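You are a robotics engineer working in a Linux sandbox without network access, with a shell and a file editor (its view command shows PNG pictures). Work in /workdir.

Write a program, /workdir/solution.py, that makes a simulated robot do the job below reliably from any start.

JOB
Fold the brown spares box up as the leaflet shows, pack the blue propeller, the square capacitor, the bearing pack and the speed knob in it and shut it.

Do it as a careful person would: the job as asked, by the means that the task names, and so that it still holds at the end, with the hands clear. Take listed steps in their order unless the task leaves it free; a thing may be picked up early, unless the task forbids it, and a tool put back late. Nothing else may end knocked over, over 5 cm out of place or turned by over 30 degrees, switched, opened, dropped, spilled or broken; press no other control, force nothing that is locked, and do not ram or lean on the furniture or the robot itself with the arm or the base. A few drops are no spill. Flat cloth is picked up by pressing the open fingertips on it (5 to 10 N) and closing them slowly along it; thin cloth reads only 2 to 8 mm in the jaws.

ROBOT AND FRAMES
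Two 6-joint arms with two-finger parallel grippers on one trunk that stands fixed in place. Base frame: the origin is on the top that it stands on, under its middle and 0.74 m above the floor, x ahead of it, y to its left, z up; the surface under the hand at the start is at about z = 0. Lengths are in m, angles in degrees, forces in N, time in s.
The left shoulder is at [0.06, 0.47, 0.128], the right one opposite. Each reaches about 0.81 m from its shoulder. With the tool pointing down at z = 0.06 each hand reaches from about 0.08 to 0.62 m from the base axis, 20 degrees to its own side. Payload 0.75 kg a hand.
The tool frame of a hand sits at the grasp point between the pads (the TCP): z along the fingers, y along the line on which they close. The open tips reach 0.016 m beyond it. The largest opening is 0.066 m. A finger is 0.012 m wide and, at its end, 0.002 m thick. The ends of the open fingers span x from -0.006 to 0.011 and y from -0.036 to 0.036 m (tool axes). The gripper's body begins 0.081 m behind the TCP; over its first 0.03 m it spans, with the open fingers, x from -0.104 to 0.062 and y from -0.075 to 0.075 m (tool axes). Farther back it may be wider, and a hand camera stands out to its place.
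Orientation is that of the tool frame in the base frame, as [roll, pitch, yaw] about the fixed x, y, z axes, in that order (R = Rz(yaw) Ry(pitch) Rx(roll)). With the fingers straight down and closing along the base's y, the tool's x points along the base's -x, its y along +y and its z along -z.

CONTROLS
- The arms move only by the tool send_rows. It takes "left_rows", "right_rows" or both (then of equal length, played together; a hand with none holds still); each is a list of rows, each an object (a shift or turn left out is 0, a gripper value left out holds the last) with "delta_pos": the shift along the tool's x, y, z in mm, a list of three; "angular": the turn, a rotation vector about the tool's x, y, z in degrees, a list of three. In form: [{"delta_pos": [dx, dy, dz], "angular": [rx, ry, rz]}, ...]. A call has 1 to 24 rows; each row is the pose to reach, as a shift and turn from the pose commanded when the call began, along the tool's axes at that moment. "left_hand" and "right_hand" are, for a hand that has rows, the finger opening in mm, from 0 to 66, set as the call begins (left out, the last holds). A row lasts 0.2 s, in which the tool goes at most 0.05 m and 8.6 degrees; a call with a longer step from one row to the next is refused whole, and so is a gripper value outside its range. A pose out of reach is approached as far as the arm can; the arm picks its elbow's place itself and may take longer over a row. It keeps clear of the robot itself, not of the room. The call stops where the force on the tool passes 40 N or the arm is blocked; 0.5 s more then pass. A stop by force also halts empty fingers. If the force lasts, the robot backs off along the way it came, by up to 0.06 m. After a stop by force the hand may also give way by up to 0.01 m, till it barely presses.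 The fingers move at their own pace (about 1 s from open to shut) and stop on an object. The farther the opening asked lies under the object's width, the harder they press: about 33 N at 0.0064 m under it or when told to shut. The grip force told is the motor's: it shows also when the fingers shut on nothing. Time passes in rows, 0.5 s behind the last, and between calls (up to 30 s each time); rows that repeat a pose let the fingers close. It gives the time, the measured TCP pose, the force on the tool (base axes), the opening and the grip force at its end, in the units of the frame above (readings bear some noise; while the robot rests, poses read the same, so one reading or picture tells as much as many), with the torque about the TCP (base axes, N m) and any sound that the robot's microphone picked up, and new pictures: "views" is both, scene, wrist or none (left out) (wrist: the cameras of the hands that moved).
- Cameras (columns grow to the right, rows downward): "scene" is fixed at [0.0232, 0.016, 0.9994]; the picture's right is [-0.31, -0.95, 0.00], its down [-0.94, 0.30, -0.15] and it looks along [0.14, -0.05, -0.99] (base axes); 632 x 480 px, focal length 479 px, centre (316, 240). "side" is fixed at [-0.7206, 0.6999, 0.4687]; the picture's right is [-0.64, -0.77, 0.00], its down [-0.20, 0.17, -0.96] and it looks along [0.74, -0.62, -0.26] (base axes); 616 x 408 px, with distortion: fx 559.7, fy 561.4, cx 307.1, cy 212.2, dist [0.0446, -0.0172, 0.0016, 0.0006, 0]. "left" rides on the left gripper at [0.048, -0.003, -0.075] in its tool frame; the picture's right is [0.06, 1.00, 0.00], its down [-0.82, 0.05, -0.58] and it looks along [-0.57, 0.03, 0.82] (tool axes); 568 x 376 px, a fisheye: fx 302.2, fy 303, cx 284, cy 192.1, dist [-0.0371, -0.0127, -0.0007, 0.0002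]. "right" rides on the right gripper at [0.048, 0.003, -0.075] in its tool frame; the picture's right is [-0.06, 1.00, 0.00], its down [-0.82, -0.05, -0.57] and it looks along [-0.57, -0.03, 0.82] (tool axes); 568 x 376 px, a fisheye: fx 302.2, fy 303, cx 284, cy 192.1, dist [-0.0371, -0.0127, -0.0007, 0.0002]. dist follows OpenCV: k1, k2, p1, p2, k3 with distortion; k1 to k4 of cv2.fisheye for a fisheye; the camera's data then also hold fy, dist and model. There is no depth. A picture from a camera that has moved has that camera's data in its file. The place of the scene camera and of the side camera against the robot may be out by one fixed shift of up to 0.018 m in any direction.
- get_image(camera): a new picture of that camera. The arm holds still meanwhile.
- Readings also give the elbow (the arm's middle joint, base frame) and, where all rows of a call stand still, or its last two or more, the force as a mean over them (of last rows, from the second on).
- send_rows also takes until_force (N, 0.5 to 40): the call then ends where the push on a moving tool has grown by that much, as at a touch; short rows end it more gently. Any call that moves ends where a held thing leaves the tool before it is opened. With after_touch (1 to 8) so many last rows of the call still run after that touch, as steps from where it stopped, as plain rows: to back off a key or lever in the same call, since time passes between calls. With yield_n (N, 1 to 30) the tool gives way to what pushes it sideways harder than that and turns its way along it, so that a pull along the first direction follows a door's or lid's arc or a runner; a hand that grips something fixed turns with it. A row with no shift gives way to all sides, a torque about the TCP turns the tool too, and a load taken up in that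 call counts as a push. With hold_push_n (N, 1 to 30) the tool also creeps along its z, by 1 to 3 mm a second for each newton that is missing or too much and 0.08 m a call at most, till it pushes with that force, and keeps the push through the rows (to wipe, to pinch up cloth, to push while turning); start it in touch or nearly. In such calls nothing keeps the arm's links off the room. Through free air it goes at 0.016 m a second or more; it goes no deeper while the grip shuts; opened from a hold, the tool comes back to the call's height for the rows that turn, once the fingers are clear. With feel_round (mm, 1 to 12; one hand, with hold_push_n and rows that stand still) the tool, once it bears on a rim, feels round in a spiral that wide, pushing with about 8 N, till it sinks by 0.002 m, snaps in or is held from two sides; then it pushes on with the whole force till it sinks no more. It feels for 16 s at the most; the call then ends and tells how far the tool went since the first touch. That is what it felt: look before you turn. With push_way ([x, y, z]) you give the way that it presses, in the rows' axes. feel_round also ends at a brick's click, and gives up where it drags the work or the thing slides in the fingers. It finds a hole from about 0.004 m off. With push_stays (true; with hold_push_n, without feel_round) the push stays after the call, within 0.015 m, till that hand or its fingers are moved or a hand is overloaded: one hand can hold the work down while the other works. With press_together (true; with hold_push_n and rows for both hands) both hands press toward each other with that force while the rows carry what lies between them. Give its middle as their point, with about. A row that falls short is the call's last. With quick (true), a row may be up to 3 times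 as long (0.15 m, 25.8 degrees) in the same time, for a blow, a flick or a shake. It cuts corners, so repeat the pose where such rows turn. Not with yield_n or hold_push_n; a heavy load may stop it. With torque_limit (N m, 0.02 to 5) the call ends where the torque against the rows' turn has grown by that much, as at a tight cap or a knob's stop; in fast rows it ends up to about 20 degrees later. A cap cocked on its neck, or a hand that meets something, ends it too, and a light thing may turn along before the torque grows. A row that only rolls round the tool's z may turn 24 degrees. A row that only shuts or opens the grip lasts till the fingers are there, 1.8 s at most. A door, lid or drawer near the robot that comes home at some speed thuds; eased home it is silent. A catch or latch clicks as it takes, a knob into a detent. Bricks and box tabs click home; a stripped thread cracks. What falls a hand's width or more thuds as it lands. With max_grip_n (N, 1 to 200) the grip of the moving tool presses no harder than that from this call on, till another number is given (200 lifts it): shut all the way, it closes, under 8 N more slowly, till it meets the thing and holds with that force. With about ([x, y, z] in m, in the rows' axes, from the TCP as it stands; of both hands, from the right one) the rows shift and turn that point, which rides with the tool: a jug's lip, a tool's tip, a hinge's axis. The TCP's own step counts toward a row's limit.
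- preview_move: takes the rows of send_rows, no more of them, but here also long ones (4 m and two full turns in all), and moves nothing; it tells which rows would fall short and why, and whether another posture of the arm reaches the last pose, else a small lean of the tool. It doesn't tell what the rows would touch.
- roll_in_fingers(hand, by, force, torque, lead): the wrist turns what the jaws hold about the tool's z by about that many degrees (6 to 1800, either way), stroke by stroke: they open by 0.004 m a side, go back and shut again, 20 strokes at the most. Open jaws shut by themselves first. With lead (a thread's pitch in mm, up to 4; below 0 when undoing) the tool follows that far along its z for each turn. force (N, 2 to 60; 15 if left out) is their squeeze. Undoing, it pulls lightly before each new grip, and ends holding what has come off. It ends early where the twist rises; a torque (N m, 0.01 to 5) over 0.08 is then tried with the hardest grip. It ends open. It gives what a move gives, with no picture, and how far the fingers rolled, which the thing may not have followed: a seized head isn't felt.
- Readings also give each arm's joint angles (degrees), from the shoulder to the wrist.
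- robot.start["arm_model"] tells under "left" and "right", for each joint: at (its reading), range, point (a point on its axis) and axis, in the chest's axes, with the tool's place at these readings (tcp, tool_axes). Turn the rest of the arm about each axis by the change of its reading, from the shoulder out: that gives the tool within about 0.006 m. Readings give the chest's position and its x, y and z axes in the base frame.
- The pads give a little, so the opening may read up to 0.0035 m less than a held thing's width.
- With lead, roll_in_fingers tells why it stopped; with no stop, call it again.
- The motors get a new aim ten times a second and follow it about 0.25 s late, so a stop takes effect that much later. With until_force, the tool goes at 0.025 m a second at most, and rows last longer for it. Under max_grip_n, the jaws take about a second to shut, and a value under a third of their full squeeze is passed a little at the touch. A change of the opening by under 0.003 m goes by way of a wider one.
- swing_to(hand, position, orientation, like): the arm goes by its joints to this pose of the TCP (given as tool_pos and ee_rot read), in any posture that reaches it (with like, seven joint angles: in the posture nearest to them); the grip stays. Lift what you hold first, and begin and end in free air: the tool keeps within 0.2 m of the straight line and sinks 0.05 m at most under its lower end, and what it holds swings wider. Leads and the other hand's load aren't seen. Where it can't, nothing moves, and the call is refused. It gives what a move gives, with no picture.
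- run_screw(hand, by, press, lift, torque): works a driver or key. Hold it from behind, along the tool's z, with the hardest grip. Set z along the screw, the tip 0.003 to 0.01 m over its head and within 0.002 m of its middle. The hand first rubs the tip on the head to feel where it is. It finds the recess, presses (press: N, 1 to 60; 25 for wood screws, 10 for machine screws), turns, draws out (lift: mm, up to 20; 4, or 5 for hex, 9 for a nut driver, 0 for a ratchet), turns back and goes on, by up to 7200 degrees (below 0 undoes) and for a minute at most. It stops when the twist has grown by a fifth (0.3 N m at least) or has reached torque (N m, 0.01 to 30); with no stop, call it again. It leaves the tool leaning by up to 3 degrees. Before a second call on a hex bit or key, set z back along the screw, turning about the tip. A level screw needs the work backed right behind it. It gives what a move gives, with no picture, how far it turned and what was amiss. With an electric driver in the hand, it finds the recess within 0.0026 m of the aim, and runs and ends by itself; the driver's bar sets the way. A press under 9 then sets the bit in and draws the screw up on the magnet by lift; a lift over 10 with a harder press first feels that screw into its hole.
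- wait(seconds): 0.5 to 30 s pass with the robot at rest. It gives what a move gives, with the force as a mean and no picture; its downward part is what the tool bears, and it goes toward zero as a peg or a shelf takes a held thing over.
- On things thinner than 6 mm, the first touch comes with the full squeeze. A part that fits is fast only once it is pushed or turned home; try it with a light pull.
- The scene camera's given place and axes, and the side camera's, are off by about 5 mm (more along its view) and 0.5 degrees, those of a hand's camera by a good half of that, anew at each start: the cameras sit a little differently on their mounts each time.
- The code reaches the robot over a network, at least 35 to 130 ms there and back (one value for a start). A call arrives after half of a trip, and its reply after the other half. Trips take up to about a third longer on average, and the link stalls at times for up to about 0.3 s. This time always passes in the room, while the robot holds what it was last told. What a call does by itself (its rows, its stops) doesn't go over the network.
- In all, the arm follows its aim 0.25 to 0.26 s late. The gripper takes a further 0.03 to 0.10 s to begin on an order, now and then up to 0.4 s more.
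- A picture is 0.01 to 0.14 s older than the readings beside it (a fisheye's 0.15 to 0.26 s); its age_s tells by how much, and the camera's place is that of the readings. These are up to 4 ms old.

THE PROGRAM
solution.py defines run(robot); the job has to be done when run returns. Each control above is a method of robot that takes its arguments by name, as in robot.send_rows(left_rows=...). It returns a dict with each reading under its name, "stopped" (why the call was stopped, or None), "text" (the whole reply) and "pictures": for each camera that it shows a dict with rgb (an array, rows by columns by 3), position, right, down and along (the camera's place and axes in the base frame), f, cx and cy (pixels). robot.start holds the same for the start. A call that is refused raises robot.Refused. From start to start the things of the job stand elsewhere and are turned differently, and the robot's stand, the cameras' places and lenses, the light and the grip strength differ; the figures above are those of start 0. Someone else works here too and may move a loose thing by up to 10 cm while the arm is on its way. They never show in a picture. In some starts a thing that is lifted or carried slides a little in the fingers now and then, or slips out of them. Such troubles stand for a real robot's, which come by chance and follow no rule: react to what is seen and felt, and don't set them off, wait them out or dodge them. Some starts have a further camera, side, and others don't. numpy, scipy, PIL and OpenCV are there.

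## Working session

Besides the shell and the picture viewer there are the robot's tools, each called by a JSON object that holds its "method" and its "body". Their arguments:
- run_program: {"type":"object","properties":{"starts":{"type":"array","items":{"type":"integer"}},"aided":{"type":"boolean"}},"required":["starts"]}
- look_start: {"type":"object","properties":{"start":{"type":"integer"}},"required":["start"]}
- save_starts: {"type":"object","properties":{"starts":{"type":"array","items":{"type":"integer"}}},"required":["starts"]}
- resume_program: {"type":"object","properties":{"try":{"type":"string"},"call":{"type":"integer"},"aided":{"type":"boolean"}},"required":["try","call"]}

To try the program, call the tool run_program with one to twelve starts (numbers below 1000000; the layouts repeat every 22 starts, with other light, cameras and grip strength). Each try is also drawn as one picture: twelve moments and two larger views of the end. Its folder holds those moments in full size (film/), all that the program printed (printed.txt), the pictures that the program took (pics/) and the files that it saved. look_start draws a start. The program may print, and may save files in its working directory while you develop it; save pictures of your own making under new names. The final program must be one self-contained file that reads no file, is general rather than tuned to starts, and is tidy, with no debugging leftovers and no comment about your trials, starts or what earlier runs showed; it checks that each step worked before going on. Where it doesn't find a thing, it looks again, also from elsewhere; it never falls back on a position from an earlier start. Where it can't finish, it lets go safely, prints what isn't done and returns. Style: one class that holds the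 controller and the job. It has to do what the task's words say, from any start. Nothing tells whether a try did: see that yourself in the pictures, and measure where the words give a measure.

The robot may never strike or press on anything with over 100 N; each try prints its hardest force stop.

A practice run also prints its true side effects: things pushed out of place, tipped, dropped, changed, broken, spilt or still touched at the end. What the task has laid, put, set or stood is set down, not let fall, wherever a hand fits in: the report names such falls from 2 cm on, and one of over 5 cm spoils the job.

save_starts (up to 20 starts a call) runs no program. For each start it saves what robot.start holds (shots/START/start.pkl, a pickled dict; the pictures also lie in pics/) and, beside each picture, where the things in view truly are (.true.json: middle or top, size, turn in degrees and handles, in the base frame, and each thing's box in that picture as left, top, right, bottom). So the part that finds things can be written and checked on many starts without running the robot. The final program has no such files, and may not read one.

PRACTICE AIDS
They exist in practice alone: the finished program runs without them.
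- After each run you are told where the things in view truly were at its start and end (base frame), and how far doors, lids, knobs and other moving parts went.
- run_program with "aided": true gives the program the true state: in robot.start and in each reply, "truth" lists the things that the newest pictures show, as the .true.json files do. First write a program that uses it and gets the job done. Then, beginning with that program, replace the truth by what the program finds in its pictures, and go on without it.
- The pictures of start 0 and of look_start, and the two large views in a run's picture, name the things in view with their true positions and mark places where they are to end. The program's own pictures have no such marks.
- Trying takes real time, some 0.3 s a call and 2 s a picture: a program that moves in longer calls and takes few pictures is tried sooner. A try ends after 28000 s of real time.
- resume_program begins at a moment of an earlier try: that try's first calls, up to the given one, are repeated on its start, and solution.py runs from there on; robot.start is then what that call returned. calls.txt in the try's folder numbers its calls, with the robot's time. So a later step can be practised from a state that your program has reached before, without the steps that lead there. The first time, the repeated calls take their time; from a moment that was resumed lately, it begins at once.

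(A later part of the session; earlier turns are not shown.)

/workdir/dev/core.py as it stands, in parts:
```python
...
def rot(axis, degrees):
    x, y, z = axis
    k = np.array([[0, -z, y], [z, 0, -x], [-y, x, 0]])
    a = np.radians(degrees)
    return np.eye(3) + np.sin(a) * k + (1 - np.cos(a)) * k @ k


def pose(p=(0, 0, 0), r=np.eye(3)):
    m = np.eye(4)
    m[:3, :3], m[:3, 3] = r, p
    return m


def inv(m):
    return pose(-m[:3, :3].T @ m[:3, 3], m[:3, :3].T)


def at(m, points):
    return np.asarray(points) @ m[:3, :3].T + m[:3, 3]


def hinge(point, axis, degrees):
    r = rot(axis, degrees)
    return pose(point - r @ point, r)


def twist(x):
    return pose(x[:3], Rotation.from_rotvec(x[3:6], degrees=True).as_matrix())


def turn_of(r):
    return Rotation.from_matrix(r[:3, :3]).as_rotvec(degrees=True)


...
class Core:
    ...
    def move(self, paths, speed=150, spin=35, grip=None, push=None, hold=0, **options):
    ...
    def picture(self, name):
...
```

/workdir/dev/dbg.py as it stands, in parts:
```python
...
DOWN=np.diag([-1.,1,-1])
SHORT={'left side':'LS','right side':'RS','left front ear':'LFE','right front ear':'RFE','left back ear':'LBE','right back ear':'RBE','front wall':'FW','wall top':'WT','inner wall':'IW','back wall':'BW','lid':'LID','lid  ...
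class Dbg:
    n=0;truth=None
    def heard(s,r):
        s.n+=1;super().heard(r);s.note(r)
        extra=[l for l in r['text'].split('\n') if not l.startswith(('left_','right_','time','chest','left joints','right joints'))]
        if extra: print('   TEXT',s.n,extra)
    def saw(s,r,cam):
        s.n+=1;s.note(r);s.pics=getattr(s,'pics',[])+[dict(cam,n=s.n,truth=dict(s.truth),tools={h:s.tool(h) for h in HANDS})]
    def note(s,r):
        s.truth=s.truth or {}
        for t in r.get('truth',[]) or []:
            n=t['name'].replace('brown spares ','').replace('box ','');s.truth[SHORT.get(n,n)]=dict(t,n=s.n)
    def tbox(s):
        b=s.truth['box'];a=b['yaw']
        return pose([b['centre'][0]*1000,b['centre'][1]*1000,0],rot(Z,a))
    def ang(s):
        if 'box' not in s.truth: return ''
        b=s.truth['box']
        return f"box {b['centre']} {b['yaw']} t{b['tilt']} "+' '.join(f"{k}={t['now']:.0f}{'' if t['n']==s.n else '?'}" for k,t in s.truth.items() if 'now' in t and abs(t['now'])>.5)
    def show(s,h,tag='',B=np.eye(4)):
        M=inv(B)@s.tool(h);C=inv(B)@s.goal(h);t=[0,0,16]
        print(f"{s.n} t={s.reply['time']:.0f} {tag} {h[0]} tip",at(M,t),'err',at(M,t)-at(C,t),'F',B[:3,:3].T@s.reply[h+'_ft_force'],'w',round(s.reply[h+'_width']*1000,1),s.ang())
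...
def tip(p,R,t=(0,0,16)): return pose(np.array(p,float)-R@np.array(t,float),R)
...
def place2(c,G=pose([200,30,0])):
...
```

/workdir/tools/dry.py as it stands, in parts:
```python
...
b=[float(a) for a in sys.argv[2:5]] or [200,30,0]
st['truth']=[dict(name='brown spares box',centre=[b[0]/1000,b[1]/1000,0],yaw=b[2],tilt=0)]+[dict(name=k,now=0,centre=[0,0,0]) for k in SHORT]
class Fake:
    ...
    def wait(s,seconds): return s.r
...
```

View /workdir/runs/015_start2/film.png

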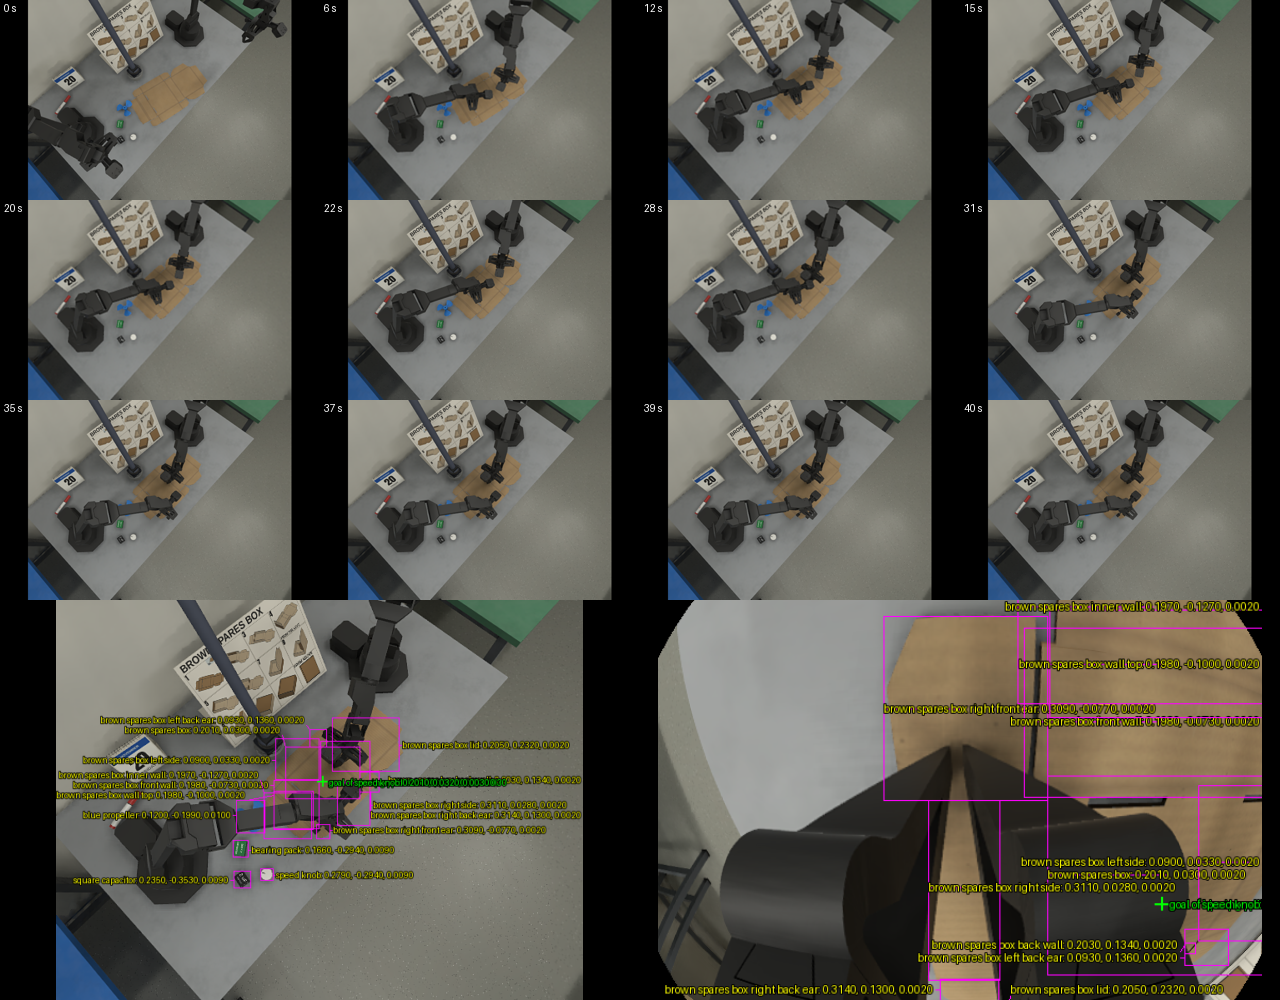

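```bash
cd /workdir && cat > tools/v <<'E'
#!/usr/bin/env python3
# tools/v [-r run] [-c x0,y0,x1,y1] [-s scale] [-n cols] patterns...  -> view/a.png
import sys,glob,cv2,numpy as np,argparse,os
p=argparse.ArgumentParser();p.add_argument('-r');p.add_argument('-c');p.add_argument('-s',type=float,default=1);p.add_argument('-n',type=int,default=2);p.add_argument('-l',type=int,default=99);p.add_argument('pat',nargs='+');a=p.parse_args()
r=sorted(glob.glob('/workdir/runs/'+(a.r or '*')))[-1]
fs=[f for q in a.pat for f in sorted(glob.glob(f'{r}/pics/*{q}*.png') if '/' not in q else glob.glob(f'{r}/{q}*.png'))][-a.l:]
ims=[]
for f in fs:
    im=cv2.imread(f)
    if a.c: x0,y0,x1,y1=map(int,a.c.split(','));im=im[y0:y1,x0:x1]
    im=cv2.resize(im,None,fx=a.s,fy=a.s,interpolation=cv2.INTER_CUBIC if a.s>1 else cv2.INTER_AREA);cv2.putText(im,os.path.basename(f)[:-4],(3,14),0,.5,(0,0,255),1);ims.append(im)
h,w=max(i.shape[0] for i in ims),max(i.shape[1] for i in ims);n=min(a.n,len(ims));o=np.zeros((h*-(-len(ims)//n),w*n,3),np.uint8)
for k,i in enumerate(ims): o[k//n*h:k//n*h+i.shape[0],k%n*w:k%n*w+i.shape[1]]=i
cv2.imwrite('/workdir/view/a.png',o);print(r,len(fs),o.shape)
E
chmod +x tools/v; tools/v -c 150,0,430,200 -s 2 027_right 031_right 034_right 037_right
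```

```text
/workdir/runs/015_start2 4 (800, 1120, 3)
```

View /workdir/view/a.png

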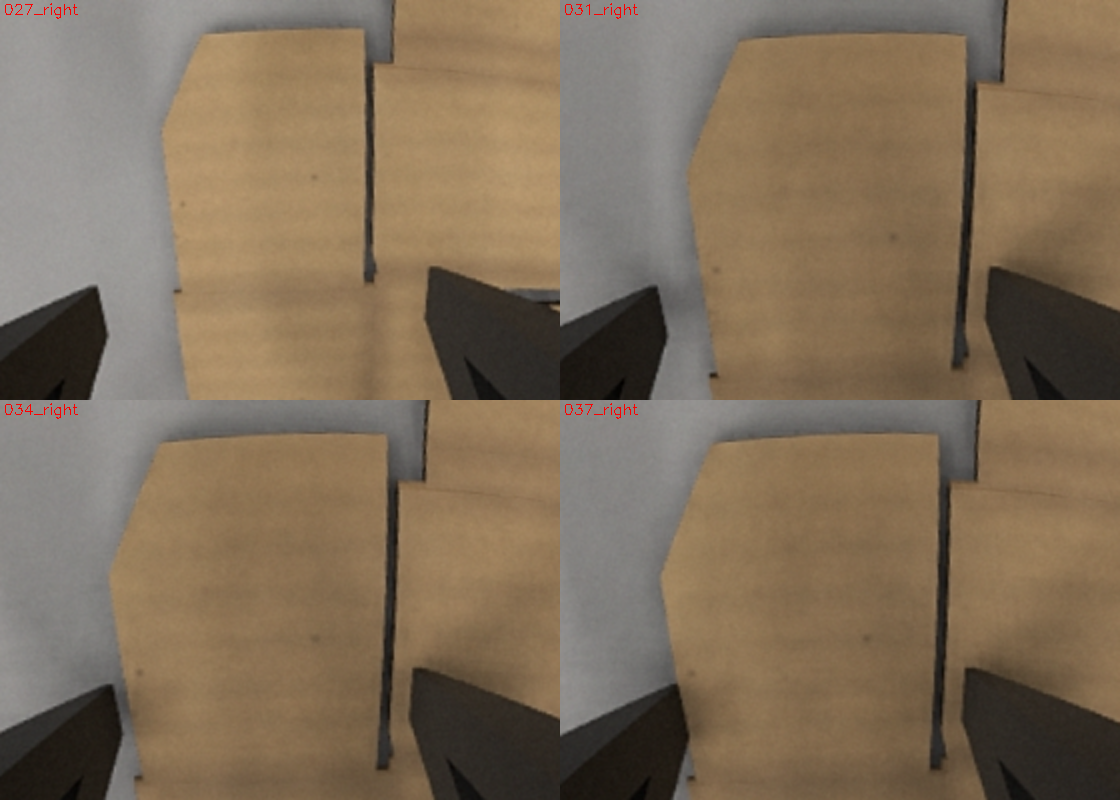

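```bash
cd /workdir && python3 - <<'E'
s=open('dev/dbg.py').read()
s=s.replace("if extra: print('   TEXT',s.n,extra)","extra=[l for l in extra if not l.startswith('stops so far')]\n        if extra: print('   TEXT',s.n,extra,r['left_ft_force'],r['right_ft_force'])")
open('dev/dbg.py','w').write(s)
E
cat > solution.py <<'E'
import sys;sys.path.insert(0,'/workdir/dev')
from dbg import *
@runner
def run(c):
    B=place2(c);W=B[:3,:3]
    Rh=rot(X,-25)@rot(Z,-90)@DOWN
    c.move({L:B@tip([50,60,60],Rh,TP)},grip={L:0})
    c.move({L:B@tip([50,60,4],Rh,TP)},speed=40);c.move({},push={L:[0,0,-8]})
    def log(t,h=R): c.picture('scene');c.picture(h);c.show(h,t+str(c.reply['left_ft_force'])+str(c.reply['right_ft_torque']),B)
    Rs=rot(Z,100)@DOWN
    G=lambda z:tip([106.5,-130,z],Rs,(3.3,0,16.6))
    P=lambda a:B@hinge(np.array([86.5,0,1.5]),-Y,a)@G(0)
    c.move({R:B@G(40)},grip={R:40},hold=2);log('above')
    for top in (15,30,50):
        c.move({R:B@G(6)},speed=30,hold=1);log('near');c.move({R:B@G(0)},push={R:[0,0,-2]});log('down')
        c.move({},grip={R:0},hold=4);log('0')
        c.move({},push={R:[0,0,0]})
        for a in np.arange(0,top,5):
            c.move({R:[P(a+2.5),P(a+5)]},speed=20,spin=15);log(f'a{a+5}')
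        c.move({},grip={R:40},hold=4);log('open')
        c.move({R:P(top)@pose([0,0,-30])});log('free')
        c.heard(c.robot.wait(seconds=20));log('wait')
        c.move({R:B@G(60)})
        if c.truth['RS']['now']>4: break
E
python3 tools/dry.py
```

```text
dry ok
```

{"method": "run_program", "body": {"starts": [2], "aided": true}}

```text
start 2: the program ran to its end; ended at 161 s after 140 calls; force stops 0; side effects: spares box is still touched; picture: runs/016_start2/film.png
truly, at the start (base frame, m): brown spares box middle [0.233, -0.007, 0.002], turned -15.0 degrees; blue propeller middle [0.119, -0.202, 0.011], turned 91.0 degrees; brown spares box inside top [0.233, -0.006, 0.003], turned -15.0 degrees; square capacitor middle [0.235, -0.353, 0.009], turned -11.0 degrees; bearing pack middle [0.166, -0.294, 0.009], turned 126.0 degrees; speed knob middle [0.279, -0.294, 0.009], turned 113.0 degrees; brown spares box lid flap middle [0.307, 0.278, 0.002], turned to 0.0 degrees (shut 90.0, open 0.0); brown spares box inner wall middle [0.193, -0.16, 0.002], turned to -0.0 degrees (shut 90.0, open 0.0); brown spares box right front ear middle [0.313, -0.137, 0.002], turned to -0.0 degrees (shut 90.0, open 0.0); brown spares box wall top middle [0.2, -0.134, 0.002], turned to -0.0 degrees (shut 90.0, open 0.0); brown spares box front wall middle [0.206, -0.107, 0.002], turned to -0.0 degrees (shut 90.0, open 0.0); brown spares box lid middle [0.283, 0.188, 0.002], turned to -0.0 degrees (shut 90.0, open 0.0); brown spares box right lid wing middle [0.381, 0.165, 0.002], turned to 0.0 degrees (shut 90.0, open 0.0); brown spares box left lid wing middle [0.187, 0.216, 0.002], turned to 0.0 degrees (shut 90.0, open 0.0)
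truly, at the end (base frame, m): brown spares box middle [0.201, 0.032, 0.002], turned -2.0 degrees; blue propeller middle [0.12, -0.201, 0.011], turned 90.0 degrees; brown spares box inside top [0.201, 0.033, 0.003], turned -2.0 degrees; square capacitor middle [0.235, -0.353, 0.009], turned -11.0 degrees; bearing pack middle [0.166, -0.294, 0.009], turned 126.0 degrees; speed knob middle [0.279, -0.294, 0.009], turned 113.0 degrees; brown spares box back wall middle [0.205, 0.135, 0.002], turned to 0.1 degrees (shut 90.0, open 0.0); brown spares box right back ear middle [0.316, 0.13, 0.002], turned to 0.2 degrees (shut 90.0, open 0.0); brown spares box right front ear middle [0.307, -0.078, 0.002], turned to 0.0 degrees (shut 90.0, open 0.0); brown spares box right side middle [0.312, 0.027, 0.002], turned to 0.3 degrees (shut 90.0, open 0.0); brown spares box wall top middle [0.196, -0.099, 0.002], turned to 0.1 degrees (shut 90.0, open 0.0); brown spares box front wall middle [0.197, -0.071, 0.002], turned to -0.0 degrees (shut 90.0, open 0.0); brown spares box inner wall middle [0.194, -0.126, 0.002], turned to 0.0 degrees (shut 90.0, open 0.0); brown spares box lid middle [0.21, 0.233, 0.002], turned to -0.1 degrees (shut 90.0, open 0.0); brown spares box right lid wing middle [0.31, 0.232, 0.002], turned to 0.3 degrees (shut 90.0, open 0.0); brown spares box left back ear middle [0.095, 0.139, 0.002], turned to 0.2 degrees (shut 90.0, open 0.0)
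truly, parts that move: brown spares box lid flap turns from 90 (shut) to 0 (open) degrees: 0 at the start, 0 to 0.1 on the way, 0.1 at the end; brown spares box inner wall turns from 90 (shut) to 0 (open) degrees: -0 at the start, -0 to -0 on the way, 0 at the end; brown spares box right front ear turns from 90 (shut) to 0 (open) degrees: -0 at the start, -0.1 to -0 on the way, 0 at the end; brown spares box wall top turns from 90 (shut) to 0 (open) degrees: -0 at the start, -0 to 0.1 on the way, 0.1 at the end; brown spares box front wall turns from 90 (shut) to 0 (open) degrees: -0 at the start, -0.1 to 0.1 on the way, -0 at the end; brown spares box lid turns from 90 (shut) to 0 (open) degrees: -0 at the start, -0.2 to -0 on the way, -0.1 at the end; brown spares box right lid wing turns from 90 (shut) to 0 (open) degrees: 0 at the start, 0 to 0.3 on the way, 0.3 at the end; brown spares box left lid wing turns from 90 (shut) to 0 (open) degrees: 0 at the start, 0 to 0.5 on the way, 0.4 at the end
```

```bash
cd /workdir && tools/o | tail -n +8 | cut -c1-200;  tools/v -c 150,0,430,200 -s 1.3 -n 3 030_right 031_right 033_right 034_right 036_right 037_right 038_right 039_right 040_right 041_right 042_right 043_right 044_right
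```

```text
23 t=31 above[1.8, -3.3, 12.4][0.06, -0.02, -0.07] r tip [ 107.  -128.3   39.6] err [ 1.1 -1.6 -1. ] F [ 2.8  5.1 -1.4] w 40.0 box [0.203, 0.03, 0.002] -2.0 t0 
26 t=34 near[3.0, -4.2, 12.6][-0.04, 0.07, -0.13] r tip [ 107.1 -127.7    5.8] err [ 1.2 -1.  -0.8] F [0.1 0.6 2.5] w 40.0 box [0.203, 0.03, 0.002] -2.0 t0 
29 t=35 down[2.6, -3.6, 12.9][0.01, -0.24, -0.06] r tip [ 107.5 -128.1    3.3] err [ 1.6 -1.3  2.7] F [-1.9 -1.8 11.9] w 39.4 box [0.203, 0.03, 0.002] -2.0 t0 
32 t=38 0[3.1, -2.6, 12.7][-0.16, 0.11, -0.06] r tip [ 107.1 -127.6    3.4] err [ 1.2 -0.9  2.8] F [-0.8 -0.  11. ] w 0.0 box [0.204, 0.03, 0.002] -1.0 t0 
36 t=40 a5[2.4, -3.1, 12.9][-0.09, 0.08, 0.07] r tip [ 107.1 -127.4    3.6] err [ 1.1 -0.6  1.3] F [3.2 3.4 0.2] w 0.0 box [0.204, 0.03, 0.002] -1.0 t0 
39 t=41 a10[2.1, -3.5, 13.9][-0.08, 0.04, 0.01] r tip [ 106.8 -127.1    3.8] err [ 1.  -0.4 -0.1] F [ 3.2  5.  -0.1] w 0.0 box [0.204, 0.03, 0.002] -1.0 t0 
42 t=43 a15[2.2, -3.7, 14.5][-0.07, 0.05, -0.01] r tip [ 104.2 -126.1    4.6] err [-1.3  0.6 -1.1] F [ 2.8  5.6 -1.8] w 0.0 box [0.204, 0.03, 0.002] -1.0 t0 
45 t=45 open[2.0, -3.3, 14.2][-0.05, -0.01, -0.03] r tip [ 105.8 -126.     7.7] err [0.3 0.7 2. ] F [ 2.4  4.8 -0.9] w 39.9 box [0.202, 0.031, 0.002] -2.0 t0 
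48 t=46 free[2.0, -2.0, 13.3][0.03, -0.04, -0.01] r tip [  96.5 -126.6   32.5] err [-1.3  0.2 -2.1] F [ 1.2 -0.9 -3.4] w 40.0 box [0.202, 0.031, 0.002] -2.0 t0 
51 t=68 wait[2.5, -1.7, 14.0][-0.06, 0.03, -0.05] r tip [  96.4 -123.6   37.7] err [-1.4  3.2  3. ] F [ 1.3  2.4 -1.8] w 40.0 box [0.202, 0.031, 0.002] -2.0 t0 
55 t=72 near[1.4, -1.2, 15.0][-0.04, 0.06, 0.01] r tip [ 106.5 -127.5    5.9] err [ 0.6 -0.7 -0.7] F [-0.2  0.3  1.4] w 40.0 box [0.202, 0.031, 0.002] -2.0 t0 
58 t=73 down[1.4, -1.3, 14.0][0.04, -0.23, -0.1] r tip [ 106.6 -127.3    3.3] err [ 0.7 -0.5  2.7] F [-2.3 -1.9 12.1] w 39.4 box [0.202, 0.031, 0.002] -2.0 t0 
61 t=76 0[0.7, -1.8, 13.8][-0.12, 0.07, -0.01] r tip [ 107.  -126.9    3.3] err [ 1.1 -0.1  2.7] F [-1.  -0.8 12.4] w 0.0 box [0.203, 0.031, 0.002] -1.0 t0 
65 t=78 a5[2.3, -1.9, 14.3][-0.04, 0.05, 0.06] r tip [ 107.1 -126.8    3.5] err [ 1.2 -0.   1.2] F [ 3.   4.9 -0.2] w 0.0 box [0.203, 0.031, 0.002] -1.0 t0 
68 t=80 a10[1.8, -0.9, 14.5][-0.08, 0.02, 0.02] r tip [ 106.9 -126.5    3.8] err [ 1.1  0.2 -0.2] F [ 3.5  5.2 -0.8] w 0.0 box [0.203, 0.031, 0.002] -1.0 t0 
71 t=81 a15[1.6, -1.1, 13.7][-0.06, 0.06, 0.02] r tip [ 104.9 -126.8    5.2] err [-0.6 -0.1 -0.5] F [ 2.3  5.  -1.1] w 0.0 box [0.203, 0.031, 0.002] -1.0 t0 
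74 t=83 a20[1.5, -0.5, 13.5][-0.04, 0.07, 0.04] r tip [ 104.4 -126.4    6.9] err [-0.7  0.4 -0.4] F [ 1.9  4.7 -1.7] w 0.0 box [0.203, 0.031, 0.002] -1.0 t0 
77 t=84 a25[1.2, -1.3, 13.1][-0.08, 0.08, -0.01] r tip [ 103.4 -125.7    7.7] err [-1.1  1.1 -1.2] F [ 2.   4.3 -1.9] w 0.0 box [0.203, 0.031, 0.002] -1.0 t0 
80 t=86 a30[2.1, -2.1, 13.8][0.03, 0.02, 0.07] r tip [ 102.8 -126.2    9.5] err [-0.9  0.5 -0.9] F [ 2.7  3.6 -2. ] w 0.0 box [0.203, 0.031, 0.002] -1.0 t0 
83 t=88 open[0.4, -0.7, 13.8][-0.01, -0.1, 0.03] r tip [ 104.6 -126.    12.5] err [0.8 0.8 2. ] F [ 2.7  4.3 -0.3] w 39.6 box [0.202, 0.031, 0.002] -2.0 t0 
86 t=89 free[2.0, 0.1, 14.2][0.08, -0.05, -0.02] r tip [  87.1 -126.8   34.8] err [-1.7 -0.  -1.6] F [-0.3 -0.2 -2.4] w 40.0 box [0.202, 0.031, 0.002] -2.0 t0 
89 t=110 wait[1.7, -0.5, 13.8][0.05, -0.01, -0.05] r tip [  86.4 -124.1   39. ] err [-2.3  2.6  2.6] F [ 0.8  1.  -1.5] w 40.0 box [0.202, 0.031, 0.002] -2.0 t0 
93 t=115 near[0.7, -1.3, 14.2][-0.06, 0.04, -0.04] r tip [ 106.2 -127.3    6.4] err [ 0.3 -0.6 -0.2] F [0.9 0.8 2.5] w 40.0 box [0.202, 0.031, 0.002] -2.0 t0 
96 t=116 down[0.5, -0.3, 14.3][0.01, -0.22, -0.06] r tip [ 106.4 -127.4    3.4] err [ 0.5 -0.7  2.8] F [-1.5 -1.  11.5] w 39.4 box [0.202, 0.031, 0.002] -2.0 t0 
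99 t=119 0[1.0, -1.1, 13.6][-0.13, 0.06, -0.06] r tip [ 107.1 -127.     3.5] err [ 1.2 -0.2  2.9] F [-0.5 -0.5 10.6] w 0.0 box [0.202, 0.031, 0.002] -2.0 t0 
103 t=122 a5[0.2, 0.2, 14.6][-0.11, 0.08, 0.02] r tip [ 107.3 -126.9    3.6] err [ 1.4 -0.1  1.3] F [3.9 4.3 0.4] w 0.0 box [0.202, 0.031, 0.002] -2.0 t0 
106 t=123 a10[0.7, -1.4, 14.4][-0.05, 0.05, 0.03] r tip [ 106.2 -126.7    3.8] err [ 0.4  0.1 -0.1] F [ 3.6  5.9 -1. ] w 0.0 box [0.202, 0.031, 0.002] -2.0 t0 
109 t=125 a15[1.6, -0.8, 14.2][-0.09, 0.06, -0.01] r tip [ 104.8 -126.4    5.2] err [-0.7  0.3 -0.5] F [ 3.   6.1 -1.5] w 0.0 box [0.202, 0.031, 0.002] -2.0 t0 
112 t=126 a20[1.5, -0.4, 14.1][-0.07, 0.02, 0.03] r tip [ 104.4 -126.     6.2] err [-0.7  0.7 -1.1] F [ 2.2  4.9 -2.7] w 0.0 box [0.202, 0.031, 0.002] -2.0 t0 
115 t=127 a25[2.0, -1.1, 13.4][-0.04, -0.01, 0.02] r tip [ 103.9 -126.4    7.3] err [-0.5  0.3 -1.6] F [ 2.   5.9 -2.6] w 0.0 box [0.202, 0.031, 0.002] -2.0 t0 
118 t=129 a30[0.4, -0.8, 14.3][0.03, 0.04, 0.07] r tip [ 103.  -127.     9.5] err [-0.8 -0.3 -0.9] F [ 2.2  4.1 -1.2] w 0.0 box [0.202, 0.031, 0.002] -2.0 t0 
121 t=130 a35[1.3, -1.1, 14.2][0.01, 0.06, 0.05] r tip [ 101.6 -126.1   10.8] err [-1.3  0.6 -1.1] F [0.1 1.6 2.4] w 0.0 box [0.202, 0.031, 0.002] -2.0 t0 
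124 t=131 a40[1.1, -0.7, 13.5][0.0, 0.09, 0.06] r tip [ 100.5 -126.3   12.1] err [-1.4  0.4 -1.2] F [1.4 0.6 2.9] w 0.0 box [0.202, 0.031, 0.002] -2.0 t0 
127 t=133 a45[0.2, -0.9, 14.4][-0.02, 0.11, 0.05] r tip [  99.9 -126.7   13.2] err [-1.   0.1 -1.4] F [-0.   0.9  2.3] w 0.0 box [0.202, 0.031, 0.002] -2.0 t0 
130 t=134 a50[0.8, -0.3, 14.4][-0.01, 0.08, 0.04] r tip [  98.7 -126.9   14.6] err [-1.  -0.1 -1.2] F [0.5 1.  2. ] w 0.0 box [0.202, 0.031, 0.002] -2.0 t0 
133 t=137 open[1.0, -1.2, 14.1][-0.06, 0.1, 0.02] r tip [ 101.3 -126.9   18.3] err [ 1.6 -0.2  2.5] F [0.8 0.8 6.5] w 39.0 box [0.202, 0.031, 0.002] -2.0 t0 
136 t=138 free[0.5, -0.1, 13.7][0.12, 0.03, 0.03] r tip [  74.8 -126.9   33. ] err [-1.9 -0.1 -2. ] F [ 1.4  4.6 -3.3] w 40.0 box [0.201, 0.032, 0.002] -2.0 t0 
139 t=159 wait[0.5, -0.8, 14.5][0.06, 0.02, 0.02] r tip [  74.2 -128.4   34.7] err [-2.5 -1.6 -0.4] F [ 0.4  1.6 -1.7] w 40.0 box [0.201, 0.032, 0.002] -2.0 t0 
02:29:05
/workdir/runs/016_start2 5 (520, 1092, 3)
```

View /workdir/view/a.png

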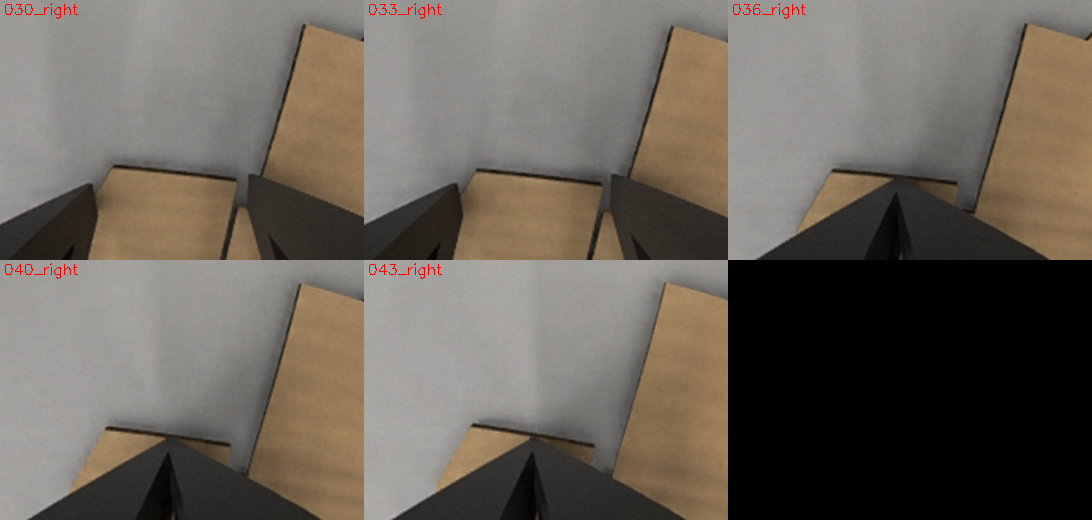

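```bash
cd /workdir && cat > /tmp/a.py <<'E'
import sys,json,glob;sys.path.insert(0,'/workdir/dev')
from dbg import *
S=[]
for s in range(22):
    T={}
    for f in glob.glob(f'shots/{s}/pics/*.true.json'):
        j=json.load(open(f))
        for t in (j['things'] if isinstance(j,dict) else j):
            n=t['name'].replace('brown spares ','').replace('box ','');n=SHORT.get(n,n)
            if n=='box': yaw=t['yaw'];T['box','centre']=t['centre']
            if 'now' in t:
                T[n,'centre']=t['centre'];T[n,'pivot']=t['pivot']
                if 'handles' in t: T[n,'handles']=t['handles'][0]
    S.append([np.r_[np.array(T['box','centre'][:2])*1000,yaw],{k:np.array(v)*1000 for k,v in T.items()}])
from scipy.optimize import least_squares
BP=lambda x:pose([x[0],x[1],0],rot(Z,x[2]))
for it in range(5):
    M={}
    for x,T in S:
        for k,v in T.items(): M.setdefault(k,[]).append(at(inv(BP(x)),v))
    sd={k:np.std(v,0) for k,v in M.items()};M={k:np.mean(v,0) for k,v in M.items()}
    for e in S: e[0]=least_squares(lambda x:np.concatenate([(at(BP(x),M[k])-v)[:2] for k,v in e[1].items()]),e[0]).x
for k in sorted(M): print(k,M[k],sd[k].max().round(1),end=' | ')
pickle.dump(M,open('dev/marks.pkl','wb'))
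E
python3 /tmp/a.py; cat dev/flat.py
```

```text
('BW', 'centre') [ -0.1 103.2   2. ] 0.3 | ('BW', 'pivot') [-0.1 79.1  2. ] 0.3 | ('FL', 'centre') [ -0.6 294.8   2. ] 0.2 | ('FL', 'handles') [ -0.6 307.1   2. ] 0.3 | ('FL', 'pivot') [ -0.7 274.9   2. ] 0.2 | ('FW', 'centre') [   0.1 -103.3    2. ] 0.3 | ('FW', 'pivot') [  0.  -79.1   2. ] 0.2 | ('IW', 'centre') [   0.2 -157.5    2. ] 0.3 | ('IW', 'handles') [   0.2 -173.1    2. ] 0.3 | ('IW', 'pivot') [   0.1 -133.8    2. ] 0.3 | ('LBE', 'centre') [-110.6  102.6    2. ] 0.2 | ('LBE', 'handles') [-100.9  122.9    2. ] 0.3 | ('LBE', 'pivot') [-111.4   75.6    2. ] 0.3 | ('LFE', 'centre') [-110.5 -105.2    2. ] 0.3 | ('LFE', 'handles') [-100.7 -127.8    2. ] 0.3 | ('LFE', 'pivot') [-111.1  -75.8    2. ] 0.3 | ('LID', 'centre') [ -0.6 201.4   2. ] 0.2 | ('LID', 'pivot') [ -0.4 127.2   2. ] 0.3 | ('LS', 'centre') [-110.8   -0.2    2. ] 0.3 | ('LS', 'pivot') [-86.7  -0.1   2. ] 0.3 | ('LW', 'centre') [-100.8  204.2    2. ] 0.3 | ('LW', 'handles') [-114.4  215.3    2. ] 0.3 | ('LW', 'pivot') [-82.4 201.1   2. ] 0.3 | ('RBE', 'centre') [110.4 102.9   2. ] 0.3 | ('RBE', 'handles') [106.3 123.5   2. ] 0.3 | ('RBE', 'pivot') [111.2  75.7   2. ] 0.3 | ('RFE', 'centre') [ 110.5 -104.9    2. ] 0.3 | ('RFE', 'handles') [ 106.4 -127.5    2. ] 0.3 | ('RFE', 'pivot') [111.1 -75.6   2. ] 0.3 | ('RS', 'centre') [110.5   0.1   2. ] 0.2 | ('RS', 'pivot') [86.4  0.1  2. ] 0.4 | ('RW', 'centre') [100.  204.4   2. ] 0.3 | ('RW', 'handles') [113.6 215.3   2. ] 0.2 | ('RW', 'pivot') [ 81.6 201.5   2. ] 0.3 | ('WT', 'centre') [   0.1 -130.6    2. ] 0.3 | ('WT', 'pivot') [   0.1 -127.     2. ] 0.3 | ('box', 'centre') [0.  0.1 2. ] 0.3 | from geo import *
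from scipy.ndimage import map_coordinates
HALF=np.array([(0,-179.3),(28,-179.3),(31,-181.6),(64,-181.6),(67,-179.3),(80.7,-179.3),(83.5,-135),(90,-134.8),(121.5,-134.8),(132.5,-115),(132.5,-76),(134.7,-75.7),(134.7,75.7),(132.5,76),(132.5,112),(121.5,131.5),(90,131.5),(83,134),(96,141),(110,158),(121.5,178),(121.5,255),(83,267),(81.7,274),(77,275),(65,315),(0,315)])/1000
OUT=np.vstack([HALF,(HALF*[-1,1])[::-1][1:-1]])
def samples(step=.004):
    P=[];N=[];I=[]
    for i,(a,b) in enumerate(zip(OUT,np.roll(OUT,-1,0))):
        L=np.linalg.norm(b-a)
        if L<.012: continue
        for t in np.linspace(.003/L,1-.003/L,int(L/step)):
            P.append(a+(b-a)*t);N.append([(b-a)[1]/L,-(b-a)[0]/L]);I.append(i)
    return np.c_[P,np.full(len(P),.003)],np.c_[N,np.zeros(len(N))],np.array(I)
SP,SN,SI=samples()
def chroma(rgb):
    im=cv2.GaussianBlur(rgb.astype(np.float32),(0,0),.8)
    return (im[...,0]-im[...,2])/(im.sum(2)+20),im.mean(2)
def fit(c,Tcb,reach=(45,30,20,12,8,5,4,4)):
    ch,gr=chroma(c['rgb']);h,w=ch.shape
    for Rr in reach:
        P=app(Tcb,SP);uv=proj(c,P);t=proj(c,app(Tcb,SP+np.cross(Z,SN)*1e-4))-uv;o=proj(c,app(Tcb,SP+SN*1e-4))-uv
        n=np.c_[t[:,1],-t[:,0]];n/=np.linalg.norm(n,axis=1)[:,None];n*=np.sign((n*o).sum(1))[:,None]
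        sc=(n*o).sum(1)/1e-4
        low=((proj(c,app(Tcb,SP*[1,1,0]))-uv)*n).sum(1)>0
        Q=SP.copy();Q[low,2]=0;P=app(Tcb,Q);uv=proj(c,P)
        s=np.arange(-Rr-4,Rr+5);g=uv[:,None]+s[None,:,None]*n[:,None]
        C=map_coordinates(ch,[g[...,1],g[...,0]],order=1,cval=np.nan);G=map_coordinates(gr,[g[...,1],g[...,0]],order=1)
        d=C[:,3:-5]-C[:,5:-3];big=C[:,:-8]-C[:,8:]
        d=np.where((G[:,8:]>70)&(G[:,:-8]>60)&(big>.09),d,0);d=np.nan_to_num(d)
        k=d.argmax(1);i=np.arange(len(k));ok=(d[i,k]>.03)&(k>0)&(k<2*Rr)&(P[:,2]>0);k=np.clip(k,1,2*Rr-1)
        off=k-Rr+np.clip(.5*(d[i,k+1]-d[i,k-1])/(2*d[i,k]-d[i,k+1]-d[i,k-1]+1e-9),-.5,.5)
        tg=(uv+off[:,None]*n)[ok];n=n[ok];Q=Q[ok]
        if ok.sum()<20: return None
        for it in range(4):
            P=app(Tcb,Q);e=((tg-proj(c,P))*n).sum(1)
            J=np.array([((proj(c,P+1e-5*(np.eye(3)[j] if j<3 else np.cross(np.eye(3)[j-3],P)))-proj(c,P))*n).sum(1)/1e-5 for j in range(6)]).T
            W=1/(1+(e/max(.7,Rr/6))**2)
            A=J.T@(J*W[:,None])+np.diag([1e4]*3+[300]*3)
            x=np.linalg.solve(A,J.T@(W*e));Tcb=T(x[:3],Ro.from_rotvec(x[3:]).as_matrix())@Tcb
    return dict(T=Tcb,e=e,ok=ok,sc=sc[ok],A=A,tg=tg,low=low[ok])
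```

```bash
cd /workdir
python3 - <<'E'
s=open('/workdir/dev/dbg.py').read()
s=s.replace("class Dbg:","""MARK={k:rot(Z,-.13)@v-[0,0,.5] for k,v in pickle.load(open('/workdir/dev/marks.pkl','rb')).items()}
TREE=dict(RS=('box',-Y),LS=('box',Y),RFE=('RS',-X),LFE=('LS',-X),RBE=('RS',X),LBE=('LS',X),FW=('box',-X),WT=('FW',-X),IW=('WT',-X),BW=('box',X),LID=('BW',X),FL=('LID',X),RW=('LID',-Y),LW=('LID',Y))
def tframe(k,A): return np.eye(4) if k=='box' else tframe(TREE[k][0],A)@hinge(MARK[k,'pivot'],TREE[k][1],A[k])
def truebox(truth):
    from scipy.optimize import least_squares
    b=truth['box'];P=[];Q=[];A={k:t['now'] for k,t in truth.items() if 'now' in t and t.get('n')==b.get('n')}
    for (k,w),p in MARK.items():
        try: P.append(at(tframe(k,A),p));Q.append(np.ravel(truth[k][w])*1000)
        except KeyError: P=P[:len(Q)]
    B=pose(np.array(b['centre'])*1000-[0,0,2],rot(Z,b['yaw']));w=np.array([0,0,1,1,1,1.]) if b['tilt'] or b['centre'][2]>.002 else np.array([0,0,100,100,100,1.])
    if b['tilt']: w[2:5]=.01
    return B@twist(least_squares(lambda x:np.r_[(at(B@twist(x),P)-Q).ravel(),x*w],np.zeros(6)).x)
class Dbg:""")
s=s.replace("""        b=s.truth['box'];a=b['yaw']
        return pose([b['centre'][0]*1000,b['centre'][1]*1000,0],rot(Z,a))""","        return truebox(s.truth)")
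s=s.replace("""return f"box {b['centre']} {b['yaw']} t{b['tilt']} "+""","""B=s.tbox();return f"box {B[:3,3]} {turn_of(B)[2]:.1f} t{b['tilt']} "+""")
s=s.replace("abs(t['now'])>.5","abs(t['now'])>1.4")
open('/workdir/dev/dbg.py','w').write(s)
s=open('/workdir/tools/dry.py').read()
s=s.replace("+[dict(name=k,now=0,centre=[0,0,0]) for k in SHORT]","+[dict(name=k,now=0) for k in SHORT]").replace("b[1]/1000,0]","b[1]/1000,.002]")
open('/workdir/tools/dry.py','w').write(s)
E
cat > solution.py <<'E'
import sys;sys.path.insert(0,'/workdir/dev')
from dbg import *
@runner
def run(c):
    B=place2(c);W=B[:3,:3]
    Rh=rot(X,-25)@rot(Z,-90)@DOWN
    c.move({L:B@tip([50,60,60],Rh,TP)},grip={L:0})
    c.move({L:B@tip([50,60,4],Rh,TP)},speed=40);c.move({},push={L:[0,0,-8]})
    def log(t,h=R): c.picture('scene');c.picture(h);c.show(h,t+str(c.reply['right_ft_torque']),B)
    c.picture('scene');B=c.tbox()
    Rs=rot(Z,95)@DOWN
    G=lambda z:tip([107.3,-131.5,z],Rs,(3.3,0,16.6))
    P=lambda a:B@hinge(np.array([86.5,0,1.5]),-Y,a)@G(0)
    c.move({R:B@G(40)},grip={R:40},hold=2)
    for top in (20,35,50):
        c.move({R:B@G(6)},speed=30,hold=1);log('near');c.move({R:B@G(0)},push={R:[0,0,-2]});log('down')
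        c.move({},grip={R:0},hold=4);log('0')
        if c.reply['right_width']<.01: break
        c.move({},push={R:[0,0,0]})
        for a in np.arange(0,top,5):
            c.move({R:[P(a+2.5),P(a+5)]},speed=20,spin=15);log(f'a{a+5}')
        c.move({},grip={R:40},hold=4);log('open')
        c.move({R:P(top)@pose([0,0,-30])});log('free')
        c.heard(c.robot.wait(seconds=20));log('wait')
        c.move({R:B@G(60)})
        if c.truth['RS']['now']>4: break
E
python3 tools/dry.py
```

```text
dry ok
```

{"method": "run_program", "body": {"starts": [2], "aided": true}}

```text
start 2: the program ran to its end; ended at 77 s after 63 calls; force stops 0; side effects: spares box is still touched; spares box right front ear is still touched; picture: runs/017_start2/film.png
truly, at the start (base frame, m): brown spares box middle [0.233, -0.007, 0.002], turned -15.0 degrees; blue propeller middle [0.119, -0.202, 0.011], turned 91.0 degrees; brown spares box inside top [0.233, -0.006, 0.003], turned -15.0 degrees; square capacitor middle [0.235, -0.353, 0.009], turned -11.0 degrees; bearing pack middle [0.166, -0.294, 0.009], turned 126.0 degrees; speed knob middle [0.279, -0.294, 0.009], turned 113.0 degrees; brown spares box lid flap middle [0.307, 0.278, 0.002], turned to 0.0 degrees (shut 90.0, open 0.0); brown spares box inner wall middle [0.193, -0.16, 0.002], turned to -0.0 degrees (shut 90.0, open 0.0); brown spares box right front ear middle [0.313, -0.137, 0.002], turned to -0.0 degrees (shut 90.0, open 0.0); brown spares box wall top middle [0.2, -0.134, 0.002], turned to -0.0 degrees (shut 90.0, open 0.0); brown spares box front wall middle [0.206, -0.107, 0.002], turned to -0.0 degrees (shut 90.0, open 0.0); brown spares box lid middle [0.283, 0.188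, 0.002], turned to -0.0 degrees (shut 90.0, open 0.0); brown spares box right lid wing middle [0.381, 0.165, 0.002], turned to 0.0 degrees (shut 90.0, open 0.0); brown spares box left lid wing middle [0.187, 0.216, 0.002], turned to 0.0 degrees (shut 90.0, open 0.0)
truly, at the end (base frame, m): brown spares box middle [0.2, 0.032, 0.002], turned -2.0 degrees; blue propeller middle [0.12, -0.199, 0.01], turned 90.0 degrees; brown spares box inside top [0.2, 0.033, 0.003], turned -2.0 degrees; square capacitor middle [0.235, -0.353, 0.009], turned -11.0 degrees; bearing pack middle [0.166, -0.294, 0.009], turned 126.0 degrees; speed knob middle [0.279, -0.294, 0.009], turned 113.0 degrees; brown spares box right front ear middle [0.307, -0.077, 0.002], turned to -0.1 degrees (shut 90.0, open 0.0); brown spares box back wall middle [0.203, 0.135, 0.002], turned to 0.1 degrees (shut 90.0, open 0.0); brown spares box right back ear middle [0.313, 0.131, 0.002], turned to 0.2 degrees (shut 90.0, open 0.0); brown spares box right side middle [0.311, 0.028, 0.002], turned to 0.1 degrees (shut 90.0, open 0.0); brown spares box wall top middle [0.196, -0.099, 0.002], turned to -0.0 degrees (shut 90.0, open 0.0); brown spares box front wall middle [0.197, -0.072, 0.002], turned to 0.2 degrees (shut 90.0, open 0.0); brown spares box inner wall middle [0.195, -0.126, 0.002], turned to -0.0 degrees (shut 90.0, open 0.0); brown spares box lid middle [0.206, 0.233, 0.002], turned to -0.1 degrees (shut 90.0, open 0.0); brown spares box right lid wing middle [0.306, 0.233, 0.002], turned to 0.4 degrees (shut 90.0, open 0.0); brown spares box left back ear middle [0.093, 0.137, 0.002], turned to 0.1 degrees (shut 90.0, open 0.0)
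truly, parts that move: brown spares box lid flap turns from 90 (shut) to 0 (open) degrees: 0 at the start, 0 to 0.3 on the way, 0.3 at the end; brown spares box inner wall turns from 90 (shut) to 0 (open) degrees: -0 at the start, -0 to -0 on the way, -0 at the end; brown spares box right front ear turns from 90 (shut) to 0 (open) degrees: -0 at the start, -0.7 to 0.4 on the way, -0.1 at the end; brown spares box wall top turns from 90 (shut) to 0 (open) degrees: -0 at the start, -0 to -0 on the way, -0 at the end; brown spares box front wall turns from 90 (shut) to 0 (open) degrees: -0 at the start, -0 to 0.3 on the way, 0.2 at the end; brown spares box lid turns from 90 (shut) to 0 (open) degrees: -0 at the start, -0.2 to -0 on the way, -0.1 at the end; brown spares box right lid wing turns from 90 (shut) to 0 (open) degrees: 0 at the start, 0 to 0.4 on the way, 0.4 at the end; brown spares box left lid wing turns from 90 (shut) to 0 (open) degrees: 0 at the start, 0 to 0.4 on the way, 0.4 at the end
```

```bash
cd /workdir && tools/o | tail -n +8 | cut -c1-200;  tools/v -c 150,0,430,200 -s 1.3 -n 3 -l 6 '03*_right'
```

```text
25 t=33 near[-0.08, 0.03, -0.03] r tip [ 108.9 -130.2    5. ] err [ 1.9 -1.9 -1.6] F [0.2 0.2 1.5] w 40.0 box [201.1  30.4   0. ] -1.4 t0 
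28 t=35 down[-0.03, -0.18, -0.06] r tip [ 108.6 -130.4    0.5] err [ 1.6 -2.2 -0.1] F [-1.5 -1.6  8. ] w 39.9 box [201.1  30.3   0. ] -1.4 t0 
31 t=37 0[0.05, -0.17, -0.25] r tip [ 108.9 -130.4    0.5] err [ 1.9 -2.2 -0.1] F [-1.5 -2.5  7.7] w 37.6 box [201.1  30.4   0. ] -1.3 t0 
35 t=40 a5[-0.13, 0.19, -0.36] r tip [ 109.3 -130.3    2.3] err [ 2.3 -2.1 -0. ] F [2.7 2.8 0.5] w 37.2 box [201.1  30.5   0. ] -1.3 t0 RS=5
38 t=41 a10[-0.09, 0.22, -0.37] r tip [ 109.2 -130.3    4.3] err [ 2.4 -2.1  0.1] F [ 3.4  5.4 -0.6] w 37.2 box [201.   30.6   0. ] -1.2 t0 RS=10
41 t=42 a15[0.0, 0.31, -0.3] r tip [ 109.2 -130.     5.9] err [ 2.7 -1.8 -0. ] F [ 2.8  5.5 -0.4] w 37.0 box [201.1  30.5   0. ] -1.2 t0 RS=14
44 t=44 a20[0.07, 0.24, -0.49] r tip [ 108.8 -130.3    7.7] err [ 2.7 -2.1 -0. ] F [ 3.5  4.5 -0.6] w 36.9 box [201.   30.7   0. ] -1.2 t0 RS=19
47 t=46 open[0.0, 0.01, 0.01] r tip [ 107.3 -128.8    9.5] err [ 1.2 -0.6  1.8] F [ 1.7  1.6 -1.5] w 39.9 box [201.1  30.7   0. ] -1.2 t0 RS=3
50 t=47 free[0.05, -0.02, 0.01] r tip [  94.7 -128.    34.4] err [-1.2  0.2 -1.4] F [-0.3 -0.2 -3.1] w 39.9 box [200.7  31.    0. ] -1.5 t0 RS=3
53 t=68 wait[0.07, -0.04, -0.02] r tip [  94.6 -125.2   39.4] err [-1.2  3.   3.5] F [ 1.2  1.8 -1.1] w 39.9 box [200.4  31.1   0. ] -1.4 t0 RS=3
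57 t=72 near[0.0, 0.07, -0.02] r tip [ 106.7 -129.3    6. ] err [-0.3 -1.1 -0.6] F [0.2 0.3 2.2] w 39.9 box [200.4  31.1   0. ] -1.4 t0 RS=3
60 t=74 down[0.03, -0.19, -0.06] r tip [ 107.3 -129.4    2.8] err [ 0.3 -1.2  2.2] F [-3.3 -1.6 12.5] w 39.3 box [200.3  31.1   0. ] -1.4 t0 
63 t=76 0[-0.07, 0.02, -0.03] r tip [ 109.6 -129.4    3.5] err [ 2.6 -1.2  2.9] F [-0.7 -2.  10. ] w 0.0 box [200.   31.5   0. ] -1.6 t0 
02:32:44
/workdir/runs/017_start2 3 (260, 1092, 3)
```

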